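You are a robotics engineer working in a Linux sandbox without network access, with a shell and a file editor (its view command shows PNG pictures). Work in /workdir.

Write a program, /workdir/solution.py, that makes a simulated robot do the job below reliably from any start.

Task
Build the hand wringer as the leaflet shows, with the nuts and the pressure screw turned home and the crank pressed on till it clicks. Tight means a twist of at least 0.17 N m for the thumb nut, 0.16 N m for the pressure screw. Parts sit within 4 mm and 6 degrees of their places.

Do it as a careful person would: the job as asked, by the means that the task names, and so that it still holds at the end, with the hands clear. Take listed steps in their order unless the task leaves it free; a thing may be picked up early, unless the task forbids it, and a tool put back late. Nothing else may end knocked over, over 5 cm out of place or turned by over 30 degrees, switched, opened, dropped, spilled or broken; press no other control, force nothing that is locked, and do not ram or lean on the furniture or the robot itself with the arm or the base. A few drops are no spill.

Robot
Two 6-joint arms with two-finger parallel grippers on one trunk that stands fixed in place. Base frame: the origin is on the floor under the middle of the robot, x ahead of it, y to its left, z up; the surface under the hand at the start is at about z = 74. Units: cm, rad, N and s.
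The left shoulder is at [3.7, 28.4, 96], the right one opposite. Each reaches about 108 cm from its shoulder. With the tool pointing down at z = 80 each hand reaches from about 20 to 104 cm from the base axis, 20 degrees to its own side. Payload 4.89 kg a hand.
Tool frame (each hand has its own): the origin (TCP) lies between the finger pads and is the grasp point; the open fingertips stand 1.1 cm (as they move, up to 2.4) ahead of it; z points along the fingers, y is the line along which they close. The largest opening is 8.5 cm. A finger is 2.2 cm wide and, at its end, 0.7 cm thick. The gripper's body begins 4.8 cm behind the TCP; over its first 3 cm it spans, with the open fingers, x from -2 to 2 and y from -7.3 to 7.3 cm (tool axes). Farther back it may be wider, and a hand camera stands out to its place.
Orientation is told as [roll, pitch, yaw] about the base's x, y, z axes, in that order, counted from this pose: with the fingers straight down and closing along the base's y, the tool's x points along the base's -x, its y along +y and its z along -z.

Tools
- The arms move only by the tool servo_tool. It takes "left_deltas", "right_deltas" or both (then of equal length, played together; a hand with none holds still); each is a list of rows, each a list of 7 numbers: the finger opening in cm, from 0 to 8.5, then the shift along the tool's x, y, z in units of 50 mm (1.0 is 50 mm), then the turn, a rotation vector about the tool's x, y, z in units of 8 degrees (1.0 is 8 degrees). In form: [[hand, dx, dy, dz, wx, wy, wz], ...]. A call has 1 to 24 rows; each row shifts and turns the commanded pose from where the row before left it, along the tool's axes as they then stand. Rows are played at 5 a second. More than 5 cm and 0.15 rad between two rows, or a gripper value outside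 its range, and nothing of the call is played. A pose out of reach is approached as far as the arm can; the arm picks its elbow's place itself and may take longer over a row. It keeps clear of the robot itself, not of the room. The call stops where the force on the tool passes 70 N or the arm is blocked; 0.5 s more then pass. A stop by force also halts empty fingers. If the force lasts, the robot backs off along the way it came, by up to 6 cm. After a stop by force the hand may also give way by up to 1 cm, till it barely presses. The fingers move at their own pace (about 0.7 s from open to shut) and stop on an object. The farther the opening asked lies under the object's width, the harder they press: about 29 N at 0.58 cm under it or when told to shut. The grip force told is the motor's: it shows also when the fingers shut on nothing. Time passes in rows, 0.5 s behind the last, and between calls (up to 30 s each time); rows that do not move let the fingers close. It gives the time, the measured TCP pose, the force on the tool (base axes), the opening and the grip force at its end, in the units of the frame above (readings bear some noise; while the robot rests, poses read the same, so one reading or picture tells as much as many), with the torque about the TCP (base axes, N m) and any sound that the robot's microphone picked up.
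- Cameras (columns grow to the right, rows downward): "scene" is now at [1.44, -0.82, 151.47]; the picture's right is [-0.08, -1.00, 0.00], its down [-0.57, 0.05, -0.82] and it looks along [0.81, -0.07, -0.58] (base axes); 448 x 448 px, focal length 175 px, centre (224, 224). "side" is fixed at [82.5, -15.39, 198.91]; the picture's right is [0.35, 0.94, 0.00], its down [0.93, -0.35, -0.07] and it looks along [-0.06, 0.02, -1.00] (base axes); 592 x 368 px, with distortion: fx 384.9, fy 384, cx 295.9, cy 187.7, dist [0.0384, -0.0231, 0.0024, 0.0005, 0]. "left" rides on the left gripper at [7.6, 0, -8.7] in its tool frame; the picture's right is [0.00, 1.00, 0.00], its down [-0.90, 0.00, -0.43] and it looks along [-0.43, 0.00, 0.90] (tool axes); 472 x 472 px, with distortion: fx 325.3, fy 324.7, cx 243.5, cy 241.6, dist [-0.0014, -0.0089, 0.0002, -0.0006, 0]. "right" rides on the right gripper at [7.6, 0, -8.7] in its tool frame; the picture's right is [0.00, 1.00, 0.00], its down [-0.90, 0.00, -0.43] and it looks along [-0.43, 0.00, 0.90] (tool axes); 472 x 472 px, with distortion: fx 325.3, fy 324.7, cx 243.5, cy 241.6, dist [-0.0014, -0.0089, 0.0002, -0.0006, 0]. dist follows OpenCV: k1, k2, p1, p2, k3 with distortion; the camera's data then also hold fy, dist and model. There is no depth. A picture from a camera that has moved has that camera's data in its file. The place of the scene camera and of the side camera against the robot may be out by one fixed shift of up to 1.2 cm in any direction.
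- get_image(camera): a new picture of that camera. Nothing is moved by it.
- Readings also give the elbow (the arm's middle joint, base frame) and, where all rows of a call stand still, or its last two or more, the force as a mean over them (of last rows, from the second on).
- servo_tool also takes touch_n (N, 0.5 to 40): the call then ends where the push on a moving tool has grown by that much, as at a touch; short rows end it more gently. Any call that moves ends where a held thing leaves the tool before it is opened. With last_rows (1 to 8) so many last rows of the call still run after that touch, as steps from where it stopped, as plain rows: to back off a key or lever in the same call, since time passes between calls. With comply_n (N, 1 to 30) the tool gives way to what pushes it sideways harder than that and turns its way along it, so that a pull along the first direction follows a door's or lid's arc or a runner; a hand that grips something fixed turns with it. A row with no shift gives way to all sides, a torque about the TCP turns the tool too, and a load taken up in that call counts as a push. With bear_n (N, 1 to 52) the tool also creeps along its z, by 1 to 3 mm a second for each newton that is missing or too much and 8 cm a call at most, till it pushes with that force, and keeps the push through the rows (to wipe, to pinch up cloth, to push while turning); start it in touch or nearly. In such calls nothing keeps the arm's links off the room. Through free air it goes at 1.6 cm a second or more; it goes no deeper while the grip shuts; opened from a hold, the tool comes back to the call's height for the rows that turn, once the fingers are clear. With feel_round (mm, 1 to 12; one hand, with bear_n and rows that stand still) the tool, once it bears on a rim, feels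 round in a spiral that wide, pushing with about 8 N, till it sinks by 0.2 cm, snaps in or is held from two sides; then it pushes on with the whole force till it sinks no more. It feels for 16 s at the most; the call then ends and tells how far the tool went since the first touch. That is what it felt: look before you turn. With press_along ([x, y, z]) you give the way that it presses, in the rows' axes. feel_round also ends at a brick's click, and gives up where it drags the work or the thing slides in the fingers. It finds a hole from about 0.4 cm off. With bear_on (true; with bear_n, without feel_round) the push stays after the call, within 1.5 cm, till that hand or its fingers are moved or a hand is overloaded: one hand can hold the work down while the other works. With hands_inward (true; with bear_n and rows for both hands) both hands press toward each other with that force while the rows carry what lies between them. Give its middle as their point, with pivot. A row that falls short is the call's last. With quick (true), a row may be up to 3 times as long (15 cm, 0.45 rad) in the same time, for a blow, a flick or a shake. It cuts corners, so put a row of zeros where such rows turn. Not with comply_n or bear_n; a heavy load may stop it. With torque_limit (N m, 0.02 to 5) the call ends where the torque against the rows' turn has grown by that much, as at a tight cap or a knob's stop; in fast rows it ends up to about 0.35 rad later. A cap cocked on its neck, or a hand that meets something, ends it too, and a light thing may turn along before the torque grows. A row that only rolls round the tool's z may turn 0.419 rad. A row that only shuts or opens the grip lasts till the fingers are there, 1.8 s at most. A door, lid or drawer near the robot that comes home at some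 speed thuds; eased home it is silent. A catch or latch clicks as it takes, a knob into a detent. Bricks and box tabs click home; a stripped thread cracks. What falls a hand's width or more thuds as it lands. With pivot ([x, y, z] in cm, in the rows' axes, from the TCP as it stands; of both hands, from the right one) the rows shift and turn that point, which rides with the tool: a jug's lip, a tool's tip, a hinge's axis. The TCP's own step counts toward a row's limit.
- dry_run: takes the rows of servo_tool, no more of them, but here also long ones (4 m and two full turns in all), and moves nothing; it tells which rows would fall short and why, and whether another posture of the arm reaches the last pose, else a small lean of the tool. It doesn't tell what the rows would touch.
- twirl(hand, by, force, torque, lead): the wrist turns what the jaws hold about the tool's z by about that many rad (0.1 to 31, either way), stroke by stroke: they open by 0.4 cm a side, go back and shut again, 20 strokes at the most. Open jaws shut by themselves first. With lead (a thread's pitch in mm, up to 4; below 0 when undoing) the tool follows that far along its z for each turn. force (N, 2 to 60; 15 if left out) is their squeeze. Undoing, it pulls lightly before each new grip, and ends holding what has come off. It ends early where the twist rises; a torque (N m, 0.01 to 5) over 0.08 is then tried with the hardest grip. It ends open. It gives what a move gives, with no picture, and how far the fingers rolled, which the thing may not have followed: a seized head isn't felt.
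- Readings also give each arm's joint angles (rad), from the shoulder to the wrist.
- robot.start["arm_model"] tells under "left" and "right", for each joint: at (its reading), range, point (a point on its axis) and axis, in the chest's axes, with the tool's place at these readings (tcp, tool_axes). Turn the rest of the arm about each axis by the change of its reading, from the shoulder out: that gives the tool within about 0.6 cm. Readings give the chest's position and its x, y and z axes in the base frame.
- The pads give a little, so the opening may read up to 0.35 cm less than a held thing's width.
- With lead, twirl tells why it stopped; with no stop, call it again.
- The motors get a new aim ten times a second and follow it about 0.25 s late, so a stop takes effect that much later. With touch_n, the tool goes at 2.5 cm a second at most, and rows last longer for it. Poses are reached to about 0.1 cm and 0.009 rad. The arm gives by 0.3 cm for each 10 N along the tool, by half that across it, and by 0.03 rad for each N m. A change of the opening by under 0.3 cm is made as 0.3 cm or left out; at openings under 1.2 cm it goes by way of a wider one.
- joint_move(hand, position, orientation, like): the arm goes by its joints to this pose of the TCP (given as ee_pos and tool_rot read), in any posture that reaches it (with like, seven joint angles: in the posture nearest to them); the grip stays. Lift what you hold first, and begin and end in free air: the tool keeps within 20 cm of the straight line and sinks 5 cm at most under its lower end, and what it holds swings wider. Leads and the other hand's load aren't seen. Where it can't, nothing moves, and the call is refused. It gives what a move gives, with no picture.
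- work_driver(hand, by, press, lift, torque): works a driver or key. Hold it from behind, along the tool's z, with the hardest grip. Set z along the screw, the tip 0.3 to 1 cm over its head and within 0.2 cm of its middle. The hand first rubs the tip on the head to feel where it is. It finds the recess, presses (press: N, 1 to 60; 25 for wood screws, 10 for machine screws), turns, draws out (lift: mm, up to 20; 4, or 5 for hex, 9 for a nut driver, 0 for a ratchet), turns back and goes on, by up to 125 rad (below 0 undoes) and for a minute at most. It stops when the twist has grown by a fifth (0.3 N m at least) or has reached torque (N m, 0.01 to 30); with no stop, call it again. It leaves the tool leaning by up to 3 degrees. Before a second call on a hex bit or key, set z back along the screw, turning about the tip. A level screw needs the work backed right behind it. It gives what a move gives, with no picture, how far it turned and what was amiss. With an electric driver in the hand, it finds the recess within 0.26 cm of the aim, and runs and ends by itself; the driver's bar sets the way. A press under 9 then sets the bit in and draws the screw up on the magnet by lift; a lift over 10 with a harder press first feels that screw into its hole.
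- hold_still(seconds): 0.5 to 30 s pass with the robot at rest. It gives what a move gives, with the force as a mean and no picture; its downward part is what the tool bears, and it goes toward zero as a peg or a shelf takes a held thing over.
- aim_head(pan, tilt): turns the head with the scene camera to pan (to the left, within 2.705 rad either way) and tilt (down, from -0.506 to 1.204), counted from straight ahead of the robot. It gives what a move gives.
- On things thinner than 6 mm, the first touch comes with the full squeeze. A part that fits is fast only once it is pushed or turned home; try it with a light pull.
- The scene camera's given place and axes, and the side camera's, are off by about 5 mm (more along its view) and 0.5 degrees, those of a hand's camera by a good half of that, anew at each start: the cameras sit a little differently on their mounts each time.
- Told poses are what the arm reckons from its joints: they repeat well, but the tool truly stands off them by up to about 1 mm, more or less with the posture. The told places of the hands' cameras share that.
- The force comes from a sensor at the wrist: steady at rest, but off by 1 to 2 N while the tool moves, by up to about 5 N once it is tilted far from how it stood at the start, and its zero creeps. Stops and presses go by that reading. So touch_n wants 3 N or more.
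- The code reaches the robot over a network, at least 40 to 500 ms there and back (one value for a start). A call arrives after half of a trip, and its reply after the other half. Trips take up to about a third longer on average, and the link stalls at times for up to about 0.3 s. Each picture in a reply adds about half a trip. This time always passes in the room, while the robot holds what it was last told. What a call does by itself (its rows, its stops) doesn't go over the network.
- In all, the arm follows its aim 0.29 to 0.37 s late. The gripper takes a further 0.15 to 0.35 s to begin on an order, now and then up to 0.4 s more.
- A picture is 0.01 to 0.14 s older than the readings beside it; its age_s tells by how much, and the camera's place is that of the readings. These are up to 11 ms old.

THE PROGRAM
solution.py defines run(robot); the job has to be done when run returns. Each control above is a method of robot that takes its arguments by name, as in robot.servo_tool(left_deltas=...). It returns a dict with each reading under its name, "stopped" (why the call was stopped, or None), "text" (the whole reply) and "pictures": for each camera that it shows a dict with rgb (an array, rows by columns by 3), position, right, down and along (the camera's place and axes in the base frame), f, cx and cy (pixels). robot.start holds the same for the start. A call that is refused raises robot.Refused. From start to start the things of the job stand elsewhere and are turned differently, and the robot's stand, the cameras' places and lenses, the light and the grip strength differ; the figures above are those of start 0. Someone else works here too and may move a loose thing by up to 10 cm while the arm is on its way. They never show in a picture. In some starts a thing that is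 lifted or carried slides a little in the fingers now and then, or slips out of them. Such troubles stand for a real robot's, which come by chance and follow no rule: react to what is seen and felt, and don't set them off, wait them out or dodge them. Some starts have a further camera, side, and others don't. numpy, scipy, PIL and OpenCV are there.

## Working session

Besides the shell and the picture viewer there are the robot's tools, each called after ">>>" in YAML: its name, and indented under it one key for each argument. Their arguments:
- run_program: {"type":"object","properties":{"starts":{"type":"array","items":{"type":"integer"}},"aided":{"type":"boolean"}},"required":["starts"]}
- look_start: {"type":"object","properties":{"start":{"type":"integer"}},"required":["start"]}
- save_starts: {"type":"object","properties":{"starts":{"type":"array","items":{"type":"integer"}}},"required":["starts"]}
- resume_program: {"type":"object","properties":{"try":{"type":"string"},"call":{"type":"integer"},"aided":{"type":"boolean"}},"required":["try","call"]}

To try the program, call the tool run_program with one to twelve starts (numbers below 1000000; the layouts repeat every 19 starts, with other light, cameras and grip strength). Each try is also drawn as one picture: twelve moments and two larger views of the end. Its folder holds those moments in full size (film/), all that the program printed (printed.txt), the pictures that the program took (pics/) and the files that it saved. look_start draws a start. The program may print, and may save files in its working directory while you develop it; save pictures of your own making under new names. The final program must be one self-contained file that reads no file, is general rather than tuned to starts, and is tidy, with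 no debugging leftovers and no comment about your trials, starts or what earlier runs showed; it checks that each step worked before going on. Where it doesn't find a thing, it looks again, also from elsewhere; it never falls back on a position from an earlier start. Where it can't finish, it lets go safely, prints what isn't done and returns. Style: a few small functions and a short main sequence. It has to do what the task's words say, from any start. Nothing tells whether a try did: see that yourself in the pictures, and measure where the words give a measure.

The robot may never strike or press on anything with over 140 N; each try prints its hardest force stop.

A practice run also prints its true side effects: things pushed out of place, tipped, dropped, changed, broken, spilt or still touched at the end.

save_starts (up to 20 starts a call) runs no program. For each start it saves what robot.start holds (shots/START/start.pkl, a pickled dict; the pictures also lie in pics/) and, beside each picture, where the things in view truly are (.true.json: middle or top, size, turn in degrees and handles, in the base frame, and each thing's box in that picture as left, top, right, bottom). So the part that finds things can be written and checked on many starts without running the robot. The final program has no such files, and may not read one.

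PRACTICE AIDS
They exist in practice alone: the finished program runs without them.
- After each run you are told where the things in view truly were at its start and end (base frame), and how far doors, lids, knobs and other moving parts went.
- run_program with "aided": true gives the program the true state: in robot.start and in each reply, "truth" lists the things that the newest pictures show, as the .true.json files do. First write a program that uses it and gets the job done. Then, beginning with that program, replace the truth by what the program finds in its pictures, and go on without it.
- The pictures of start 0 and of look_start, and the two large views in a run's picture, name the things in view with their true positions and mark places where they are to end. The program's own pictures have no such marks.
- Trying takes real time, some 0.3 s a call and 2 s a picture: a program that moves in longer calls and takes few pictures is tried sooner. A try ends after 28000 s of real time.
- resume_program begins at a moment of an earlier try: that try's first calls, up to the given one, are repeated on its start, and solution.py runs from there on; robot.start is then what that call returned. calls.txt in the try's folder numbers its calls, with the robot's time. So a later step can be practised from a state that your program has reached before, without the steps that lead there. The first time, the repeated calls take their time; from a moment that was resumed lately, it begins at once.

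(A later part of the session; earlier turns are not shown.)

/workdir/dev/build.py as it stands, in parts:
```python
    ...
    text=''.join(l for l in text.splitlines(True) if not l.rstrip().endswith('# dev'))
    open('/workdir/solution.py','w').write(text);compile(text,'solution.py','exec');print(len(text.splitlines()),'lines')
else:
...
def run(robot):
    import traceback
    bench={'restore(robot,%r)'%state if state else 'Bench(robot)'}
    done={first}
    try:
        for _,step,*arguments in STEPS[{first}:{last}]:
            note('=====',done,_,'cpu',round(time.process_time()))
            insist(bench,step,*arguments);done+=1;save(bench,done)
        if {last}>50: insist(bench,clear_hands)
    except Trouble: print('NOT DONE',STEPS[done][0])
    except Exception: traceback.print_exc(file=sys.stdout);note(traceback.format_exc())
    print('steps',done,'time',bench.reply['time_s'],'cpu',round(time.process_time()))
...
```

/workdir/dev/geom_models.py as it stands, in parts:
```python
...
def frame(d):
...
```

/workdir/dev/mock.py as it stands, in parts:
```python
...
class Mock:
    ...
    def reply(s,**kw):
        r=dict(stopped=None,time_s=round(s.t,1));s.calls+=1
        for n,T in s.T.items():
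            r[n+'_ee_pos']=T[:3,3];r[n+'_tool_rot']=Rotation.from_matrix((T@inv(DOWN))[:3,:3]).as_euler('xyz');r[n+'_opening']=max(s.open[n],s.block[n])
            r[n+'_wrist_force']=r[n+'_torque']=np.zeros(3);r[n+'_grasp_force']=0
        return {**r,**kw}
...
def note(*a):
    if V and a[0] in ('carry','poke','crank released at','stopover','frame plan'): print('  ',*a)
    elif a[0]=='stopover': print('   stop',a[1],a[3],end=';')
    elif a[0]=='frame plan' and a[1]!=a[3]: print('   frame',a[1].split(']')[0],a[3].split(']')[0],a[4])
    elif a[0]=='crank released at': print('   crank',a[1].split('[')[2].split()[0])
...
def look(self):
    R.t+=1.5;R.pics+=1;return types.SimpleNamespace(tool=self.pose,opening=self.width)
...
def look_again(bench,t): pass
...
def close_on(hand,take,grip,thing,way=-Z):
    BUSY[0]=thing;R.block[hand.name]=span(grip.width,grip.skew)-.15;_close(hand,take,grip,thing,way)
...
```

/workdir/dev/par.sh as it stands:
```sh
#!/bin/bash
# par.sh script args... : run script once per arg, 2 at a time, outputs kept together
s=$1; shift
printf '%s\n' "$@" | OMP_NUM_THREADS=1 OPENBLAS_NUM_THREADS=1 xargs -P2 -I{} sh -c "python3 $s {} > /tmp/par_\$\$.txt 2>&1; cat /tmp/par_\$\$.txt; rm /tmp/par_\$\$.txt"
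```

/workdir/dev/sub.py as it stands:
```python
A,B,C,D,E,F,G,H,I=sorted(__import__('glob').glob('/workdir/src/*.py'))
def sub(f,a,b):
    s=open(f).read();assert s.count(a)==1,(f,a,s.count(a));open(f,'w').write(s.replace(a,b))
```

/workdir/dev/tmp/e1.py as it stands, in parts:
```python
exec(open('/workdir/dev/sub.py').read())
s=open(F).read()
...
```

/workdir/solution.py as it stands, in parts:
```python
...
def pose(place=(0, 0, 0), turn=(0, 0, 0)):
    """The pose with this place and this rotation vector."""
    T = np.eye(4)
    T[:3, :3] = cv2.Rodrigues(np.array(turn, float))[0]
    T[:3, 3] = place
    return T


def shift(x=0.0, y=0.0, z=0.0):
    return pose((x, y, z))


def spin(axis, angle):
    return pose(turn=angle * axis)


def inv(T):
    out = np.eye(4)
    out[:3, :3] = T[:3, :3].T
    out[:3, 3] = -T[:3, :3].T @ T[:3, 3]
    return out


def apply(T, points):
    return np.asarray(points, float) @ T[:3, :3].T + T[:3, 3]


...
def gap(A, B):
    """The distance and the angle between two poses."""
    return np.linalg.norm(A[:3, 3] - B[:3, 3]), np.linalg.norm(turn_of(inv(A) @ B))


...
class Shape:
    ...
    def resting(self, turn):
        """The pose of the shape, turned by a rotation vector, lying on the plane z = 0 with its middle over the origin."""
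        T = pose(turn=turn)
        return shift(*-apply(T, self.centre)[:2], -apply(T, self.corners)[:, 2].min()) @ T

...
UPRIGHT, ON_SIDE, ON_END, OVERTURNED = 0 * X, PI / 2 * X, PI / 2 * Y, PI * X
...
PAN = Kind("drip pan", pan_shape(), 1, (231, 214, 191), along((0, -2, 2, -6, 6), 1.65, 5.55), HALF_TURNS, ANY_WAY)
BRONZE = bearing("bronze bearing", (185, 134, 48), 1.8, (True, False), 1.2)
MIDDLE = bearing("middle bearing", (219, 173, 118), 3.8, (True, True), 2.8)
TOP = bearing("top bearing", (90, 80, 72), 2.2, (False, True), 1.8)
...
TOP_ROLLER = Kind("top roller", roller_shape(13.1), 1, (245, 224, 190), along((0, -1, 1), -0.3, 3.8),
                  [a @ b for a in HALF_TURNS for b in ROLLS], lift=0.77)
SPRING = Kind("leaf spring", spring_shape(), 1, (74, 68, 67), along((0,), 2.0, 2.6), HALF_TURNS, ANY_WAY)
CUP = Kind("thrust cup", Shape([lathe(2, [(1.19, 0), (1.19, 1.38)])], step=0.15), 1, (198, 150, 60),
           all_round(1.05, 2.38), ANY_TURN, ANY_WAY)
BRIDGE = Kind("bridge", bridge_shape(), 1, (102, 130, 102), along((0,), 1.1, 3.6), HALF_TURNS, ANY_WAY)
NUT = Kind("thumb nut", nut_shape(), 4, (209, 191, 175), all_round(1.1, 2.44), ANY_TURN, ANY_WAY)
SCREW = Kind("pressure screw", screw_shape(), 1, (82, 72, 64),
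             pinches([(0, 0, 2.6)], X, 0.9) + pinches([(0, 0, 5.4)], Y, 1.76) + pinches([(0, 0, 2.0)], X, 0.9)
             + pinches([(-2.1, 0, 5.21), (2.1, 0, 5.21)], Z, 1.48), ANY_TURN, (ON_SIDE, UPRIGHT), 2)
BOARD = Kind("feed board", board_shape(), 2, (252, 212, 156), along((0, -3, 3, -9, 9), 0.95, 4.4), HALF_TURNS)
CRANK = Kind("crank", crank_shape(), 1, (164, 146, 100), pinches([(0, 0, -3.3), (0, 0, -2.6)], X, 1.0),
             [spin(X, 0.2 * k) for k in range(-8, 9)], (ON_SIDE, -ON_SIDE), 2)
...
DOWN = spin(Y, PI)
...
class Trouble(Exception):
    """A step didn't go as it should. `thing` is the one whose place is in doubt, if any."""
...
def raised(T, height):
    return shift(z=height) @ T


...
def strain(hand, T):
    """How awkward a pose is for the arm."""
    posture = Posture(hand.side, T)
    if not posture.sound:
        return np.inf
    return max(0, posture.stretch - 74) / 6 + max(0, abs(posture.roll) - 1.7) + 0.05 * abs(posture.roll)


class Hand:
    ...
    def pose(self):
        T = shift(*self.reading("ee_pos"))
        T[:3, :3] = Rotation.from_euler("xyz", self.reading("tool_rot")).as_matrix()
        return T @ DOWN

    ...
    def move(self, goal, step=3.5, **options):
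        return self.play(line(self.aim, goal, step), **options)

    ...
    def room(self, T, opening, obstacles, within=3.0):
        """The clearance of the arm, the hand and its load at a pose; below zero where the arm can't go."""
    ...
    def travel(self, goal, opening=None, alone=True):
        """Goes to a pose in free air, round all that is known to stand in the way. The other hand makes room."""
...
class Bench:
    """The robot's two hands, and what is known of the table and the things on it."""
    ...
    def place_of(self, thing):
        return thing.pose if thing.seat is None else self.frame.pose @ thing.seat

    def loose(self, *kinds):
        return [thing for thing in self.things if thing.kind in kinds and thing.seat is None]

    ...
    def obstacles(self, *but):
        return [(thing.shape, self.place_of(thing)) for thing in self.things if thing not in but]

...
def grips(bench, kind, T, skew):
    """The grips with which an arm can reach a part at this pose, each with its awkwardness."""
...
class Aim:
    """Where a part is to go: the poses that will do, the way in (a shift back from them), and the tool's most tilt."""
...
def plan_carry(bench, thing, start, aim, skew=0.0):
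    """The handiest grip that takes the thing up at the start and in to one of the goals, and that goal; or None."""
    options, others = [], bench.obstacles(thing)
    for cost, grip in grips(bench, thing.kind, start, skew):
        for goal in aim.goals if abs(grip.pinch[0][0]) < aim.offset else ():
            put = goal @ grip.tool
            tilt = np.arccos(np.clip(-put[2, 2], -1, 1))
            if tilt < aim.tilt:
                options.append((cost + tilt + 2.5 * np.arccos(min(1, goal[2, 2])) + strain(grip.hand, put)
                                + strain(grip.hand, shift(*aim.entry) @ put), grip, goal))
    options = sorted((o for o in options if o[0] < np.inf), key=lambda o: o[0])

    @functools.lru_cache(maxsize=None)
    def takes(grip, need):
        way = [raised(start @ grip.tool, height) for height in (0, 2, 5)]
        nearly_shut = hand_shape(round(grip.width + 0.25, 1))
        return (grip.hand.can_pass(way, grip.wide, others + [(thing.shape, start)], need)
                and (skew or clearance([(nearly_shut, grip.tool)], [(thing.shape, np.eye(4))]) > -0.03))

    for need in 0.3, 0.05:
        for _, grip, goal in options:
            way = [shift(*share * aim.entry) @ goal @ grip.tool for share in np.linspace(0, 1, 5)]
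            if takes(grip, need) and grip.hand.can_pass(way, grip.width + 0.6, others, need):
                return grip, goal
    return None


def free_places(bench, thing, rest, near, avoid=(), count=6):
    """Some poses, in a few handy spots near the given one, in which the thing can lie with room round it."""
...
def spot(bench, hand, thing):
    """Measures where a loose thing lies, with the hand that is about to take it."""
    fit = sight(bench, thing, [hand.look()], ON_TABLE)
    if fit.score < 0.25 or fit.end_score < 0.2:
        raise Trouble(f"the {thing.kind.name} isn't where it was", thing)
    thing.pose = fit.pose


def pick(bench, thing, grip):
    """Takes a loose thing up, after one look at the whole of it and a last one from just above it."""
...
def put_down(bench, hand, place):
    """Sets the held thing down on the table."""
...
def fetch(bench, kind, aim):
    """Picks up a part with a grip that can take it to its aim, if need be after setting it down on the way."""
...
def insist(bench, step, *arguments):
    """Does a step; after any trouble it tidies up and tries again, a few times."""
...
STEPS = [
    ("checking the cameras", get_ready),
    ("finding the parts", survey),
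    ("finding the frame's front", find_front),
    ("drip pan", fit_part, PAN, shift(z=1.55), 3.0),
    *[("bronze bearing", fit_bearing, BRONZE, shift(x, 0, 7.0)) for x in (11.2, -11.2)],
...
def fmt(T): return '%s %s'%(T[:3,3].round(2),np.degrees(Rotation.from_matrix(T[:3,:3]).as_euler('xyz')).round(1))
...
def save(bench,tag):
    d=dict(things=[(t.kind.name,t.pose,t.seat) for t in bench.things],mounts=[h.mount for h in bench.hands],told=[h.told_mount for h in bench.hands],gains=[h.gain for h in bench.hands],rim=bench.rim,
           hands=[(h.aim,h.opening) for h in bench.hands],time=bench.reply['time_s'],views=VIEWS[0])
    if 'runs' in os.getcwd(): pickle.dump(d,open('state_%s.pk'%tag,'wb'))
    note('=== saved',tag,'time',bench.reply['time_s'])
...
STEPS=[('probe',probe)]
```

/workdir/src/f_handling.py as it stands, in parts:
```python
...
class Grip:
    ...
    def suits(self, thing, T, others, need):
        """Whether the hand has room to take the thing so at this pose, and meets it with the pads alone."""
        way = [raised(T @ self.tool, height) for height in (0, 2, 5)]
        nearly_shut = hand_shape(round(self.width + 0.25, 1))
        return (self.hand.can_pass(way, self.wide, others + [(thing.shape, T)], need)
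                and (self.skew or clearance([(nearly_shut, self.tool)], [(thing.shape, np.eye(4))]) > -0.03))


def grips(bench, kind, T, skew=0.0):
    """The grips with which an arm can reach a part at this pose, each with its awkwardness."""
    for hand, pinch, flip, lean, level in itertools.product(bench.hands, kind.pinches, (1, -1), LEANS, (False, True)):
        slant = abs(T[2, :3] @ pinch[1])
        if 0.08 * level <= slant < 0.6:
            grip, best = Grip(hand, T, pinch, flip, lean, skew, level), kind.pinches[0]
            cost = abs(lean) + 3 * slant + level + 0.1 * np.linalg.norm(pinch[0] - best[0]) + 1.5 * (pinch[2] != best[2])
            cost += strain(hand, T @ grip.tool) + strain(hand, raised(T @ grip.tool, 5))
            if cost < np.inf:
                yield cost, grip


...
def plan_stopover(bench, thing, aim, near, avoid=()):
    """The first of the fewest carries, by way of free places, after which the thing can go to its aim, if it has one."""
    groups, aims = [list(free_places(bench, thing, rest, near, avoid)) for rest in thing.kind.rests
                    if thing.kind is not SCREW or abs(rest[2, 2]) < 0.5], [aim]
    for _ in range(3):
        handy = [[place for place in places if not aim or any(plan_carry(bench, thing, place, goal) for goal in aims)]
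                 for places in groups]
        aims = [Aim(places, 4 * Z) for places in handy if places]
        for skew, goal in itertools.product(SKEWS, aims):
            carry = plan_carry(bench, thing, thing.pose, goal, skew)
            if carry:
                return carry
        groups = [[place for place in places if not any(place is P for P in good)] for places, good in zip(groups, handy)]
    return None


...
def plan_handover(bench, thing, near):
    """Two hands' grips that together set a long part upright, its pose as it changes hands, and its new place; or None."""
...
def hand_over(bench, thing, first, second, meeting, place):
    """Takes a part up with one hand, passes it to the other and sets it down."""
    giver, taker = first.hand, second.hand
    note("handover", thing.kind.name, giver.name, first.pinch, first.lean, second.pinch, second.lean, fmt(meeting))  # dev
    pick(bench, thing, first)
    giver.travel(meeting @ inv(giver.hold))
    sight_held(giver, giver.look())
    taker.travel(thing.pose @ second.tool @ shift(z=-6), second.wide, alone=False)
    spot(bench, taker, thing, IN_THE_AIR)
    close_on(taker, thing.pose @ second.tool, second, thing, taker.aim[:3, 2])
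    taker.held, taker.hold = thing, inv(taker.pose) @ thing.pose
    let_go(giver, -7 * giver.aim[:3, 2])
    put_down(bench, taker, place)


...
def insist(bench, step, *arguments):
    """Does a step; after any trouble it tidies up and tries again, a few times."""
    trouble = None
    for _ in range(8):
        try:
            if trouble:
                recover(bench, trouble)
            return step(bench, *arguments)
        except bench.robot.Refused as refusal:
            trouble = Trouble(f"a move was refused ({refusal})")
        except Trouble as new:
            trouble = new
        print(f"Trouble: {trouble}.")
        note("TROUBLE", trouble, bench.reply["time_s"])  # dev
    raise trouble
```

```bash
cd /workdir && python3 - <<'E'
exec(open('/workdir/dev/sub.py').read())
sub(F,'''                options.append((cost + tilt + 2.5 * np.arccos(min(1, goal[2, 2])) + strain(grip.hand, put)
                                + strain(grip.hand, shift(*aim.entry) @ put), grip, goal))''',
'''                awkward = max(tilt, 2 * tilt - 0.8) + 2.5 * np.arccos(min(1, goal[2, 2])) + 0.02 * gap(start, goal)[0]
                awkward += strain(grip.hand, put) + strain(grip.hand, shift(*aim.entry) @ put)
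                options.append((cost + awkward, grip, goal))''')
sub(F,'''            cost = abs(lean) + 3 * slant + level + 0.1 * np.linalg.norm(pinch[0] - best[0]) + 1.5 * (pinch[2] != best[2])
''','''            cost = max(abs(lean), 2 * abs(lean) - 0.8) + 3 * slant + level
            cost += 0.1 * np.linalg.norm(pinch[0] - best[0]) + 1.5 * (pinch[2] != best[2])
''')
sub(F,'''    spot(bench, taker, thing, IN_THE_AIR)
    close_on(taker, thing.pose @ second.tool, second, thing, taker.aim[:3, 2])
    taker.held, taker.hold = thing, inv(taker.pose) @ thing.pose
''','''    spot(bench, taker, thing, IN_THE_AIR)
    close_on(taker, thing.pose @ second.tool, second, thing, taker.aim[:3, 2])
    taker.held, taker.hold = thing, inv(taker.pose) @ thing.pose
''')
E
cat > dev/exp/drop.py <<'E'

NUMBER=int(os.getcwd().split('start')[-1]);RNG=np.random.default_rng(NUMBER)
def tell(bench,t,what):
    seen=bench.robot.get_image(camera=bench.last.name).get('truth') or []
    c=apply(t.pose,t.shape.centre)
    near=[(o['centre'],o['yaw'],o['tilt']) for o in seen if o['name'].split()[-1]==t.kind.name.split()[-1] and np.linalg.norm(np.array(o['centre'])-c)<6]
    note('TEST',what,t.kind.name,fmt(t.pose),c.round(1),'truth',near);print(what,t.kind.name,round(bench.reply['time_s']),flush=True)
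def only(bench,t):
    "hide the other parts of its kind from fetch"
    for x in bench.loose(t.kind):
        if x is not t: x.seat=inv(bench.frame.pose)@x.pose;x.hidden=True
def unhide(bench):
    for x in bench.things:
        if getattr(x,'hidden',0): x.pose=bench.place_of(x);x.seat=None;x.hidden=False
def lay(bench,kind,k):
    "bring the part to rest k"
    t=bench.loose(kind)[0];rest=kind.rests[k]
    if t.pose[2,:3]@rest[2,:3]>.98 and abs(t.pose[2,3]-74-rest[2,3])<.3: return
    keep=kind.rests
    if kind in (PAN,SPRING,BRIDGE) and k:
        kind.rests=[rest]
        try: plan=plan_handover(bench,t,(55,0))
        finally: kind.rests=keep
        if not plan: print('no handover');return
        hand_over(bench,t,*plan);bench.last=plan[1].hand
    else:
        aim=Aim(list(free_places(bench,t,rest,t.pose[:2,3])),4*Z)
        hand,goal=fetch(bench,kind,aim);put_down(bench,hand,goal);bench.last=hand
    bench.last.look();tell(bench,bench.loose(kind)[0],'laid %d'%k)
def lose(bench,kind):
    t=bench.loose(kind)[0];t.pose=raised(t.pose,3)@kind.shape.resting(UPRIGHT) if 0 else pose((*t.pose[:2,3]+RNG.uniform(-3,3,2),80))
    look_again(bench,t);tell(bench,bench.loose(kind)[0],'refound')
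def toss(bench,kind):
    t=bench.loose(kind)[0];others=bench.obstacles(t)
    grip=next(g for c,g in sorted(grips(bench,kind,t.pose),key=lambda o:o[0]) if g.suits(t,t.pose,others,.3));hand=bench.last=grip.hand
    pick(bench,t,grip)
    for _ in range(300):
        T=pose((RNG.uniform(52,85),hand.side*RNG.uniform(0,45),74+RNG.uniform(7,12)),RNG.uniform(-3,3)*Z)@spin(Y,RNG.uniform(.3,1.2))@spin(X,RNG.uniform(-.4,.4))@DOWN
        if strain(hand,T)<1 and hand.room(T,8.5,others)>2.9: break
    hand.travel(T);hand.held=None;hand.grip(8.5);t.pose=hand.pose@hand.hold;note('tossed',fmt(t.pose))
    hand.move(raised(hand.aim,5))
    try: look_again(bench,t)
    except Trouble: print('LOST',kind.name);raise
    tell(bench,bench.loose(kind)[0],'tossed')
def guard(f):
    def step(bench,kind,*a):
        if not bench.loose(kind): raise Trouble('none')
        f(bench,kind,*a)
    return step
def begin(bench,kind):
    unhide(bench);bench.last=bench.hands[0]
    only(bench,min(bench.loose(kind),key=lambda t:t.pose[0,3]))
def turn(kind,k): return [('begin '+kind.name,begin,kind),('lay',lay,kind,k),('lose',lose,kind),('right',lay,kind,0)]
def drop(kind): return [('begin '+kind.name,begin,kind),('toss',toss,kind),('right',lay,kind,0)]
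LISTS=[turn(NUT,2)+turn(TOP,3)+drop(CUP),
       turn(CUP,2)+turn(MIDDLE,2)+turn(CRANK,2)+drop(NUT),
       turn(SPRING,2)+turn(BRONZE,3)+drop(TOP)+drop(MIDDLE),
       turn(PAN,2)+turn(BRIDGE,2)+drop(BRONZE)+drop(CRANK),
       drop(SCREW)+drop(NUT)+drop(BOARD)+drop(MIDDLE)+drop(TOP)+drop(SPRING),
       drop(BRIDGE)+drop(PAN)+drop(BRONZE)+drop(CUP)+drop(NUT)+drop(TOP_ROLLER)]
def run(robot):
    import traceback
    bench=Bench(robot);skip=False
    for done,(name,step,*arguments) in enumerate(STEPS[:2]+LISTS[NUMBER%6]):
        if skip and not name.startswith('begin'): continue
        skip=False;note('=====',done,name,'cpu',round(time.process_time()))
        try: insist(bench,step,*arguments);save(bench,done+1)
        except Trouble: print('NOT DONE',name,done);skip=True
        except Exception: traceback.print_exc(file=sys.stdout);note(traceback.format_exc());skip=True
    print('time',bench.reply['time_s'],'cpu',round(time.process_time()))
E
python3 - <<'E'
s=open('/workdir/dev/exp/drop.py').read()
s=s.replace("for _ in range(300)","for _ in range(400)")
open('/workdir/dev/exp/drop.py','w').write(s)
E
python3 dev/build.py exp dev/exp/drop.py; sed -i 's/for _ in range(8):\n        try:/XX/' solution.py; python3 - <<'E'
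s=open('/workdir/solution.py').read()
s=s.replace("    for _ in range(8):\n        try:\n            if trouble","    for _ in range(3):\n        try:\n            if trouble")
open('/workdir/solution.py','w').write(s)
E
grep -c "range(3):" solution.py; (time dev/par.sh dev/mock.py 14 10 2 4 > dev/tmp/mock.txt) 2>&1 | grep real; cut -c1-200 dev/tmp/mock.txt
```

```text
3
real	3m4.334s
layout 10
   frame [88.63 -5.77 73.93 [ 72.63 -13.77  73.93 ['thumb nut', 'thumb nut', 'thumb nut', 'thumb nut']
   stop thumb nut (0, 0);   stop thumb nut (0, 0);   stop thumb nut (0, 0);   stop thumb nut (0, 0);   stop pressure screw (-0.4, 0);   slow pressure screw 41
   crank -80.2
   hit (-9, 'leaf spring', 'left', 'unsound', np.float64(80.3), np.float64(1.34))
   hit (np.float64(-0.28), 'leaf spring', 'left', 'frame')
   sim 1844 calls 412 pics 105 cpu 68
layout 14
   stop bronze bearing (-0.4, 0);   frame [87.08 -6.88 73.98 [ 71.08 -12.88  73.98 ['thumb nut', 'thumb nut', 'crank', 'thumb nut']
   stop thumb nut (0, 0);   stop thumb nut (0, 0);   stop crank (-0.2, 0);   stop thumb nut (0, 0);   stop thumb nut (-0.2, 0);   slow thumb nut 19
   stop pressure screw (-0.8, -0.2);   slow pressure screw 42
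   crank -80.2
   sim 1943 calls 443 pics 111 cpu 90
layout 2
   stop pressure screw (0, 0);   slow pressure screw 60
   crank -80.2
   sim 1664 calls 349 pics 91 cpu 80
layout 4
   stop leaf spring (0, 0);   frame [ 82.75 -18.12  73.95 [ 74.75 -18.12  73.95 ['thumb nut']
   stop thumb nut (0, 0);   stop thumb nut (0, 0);   slow thumb nut 21
   stop pressure screw (-0.2, 0);   slow pressure screw 46
   crank -80.2
   sim 1800 calls 403 pics 102 cpu 92
```

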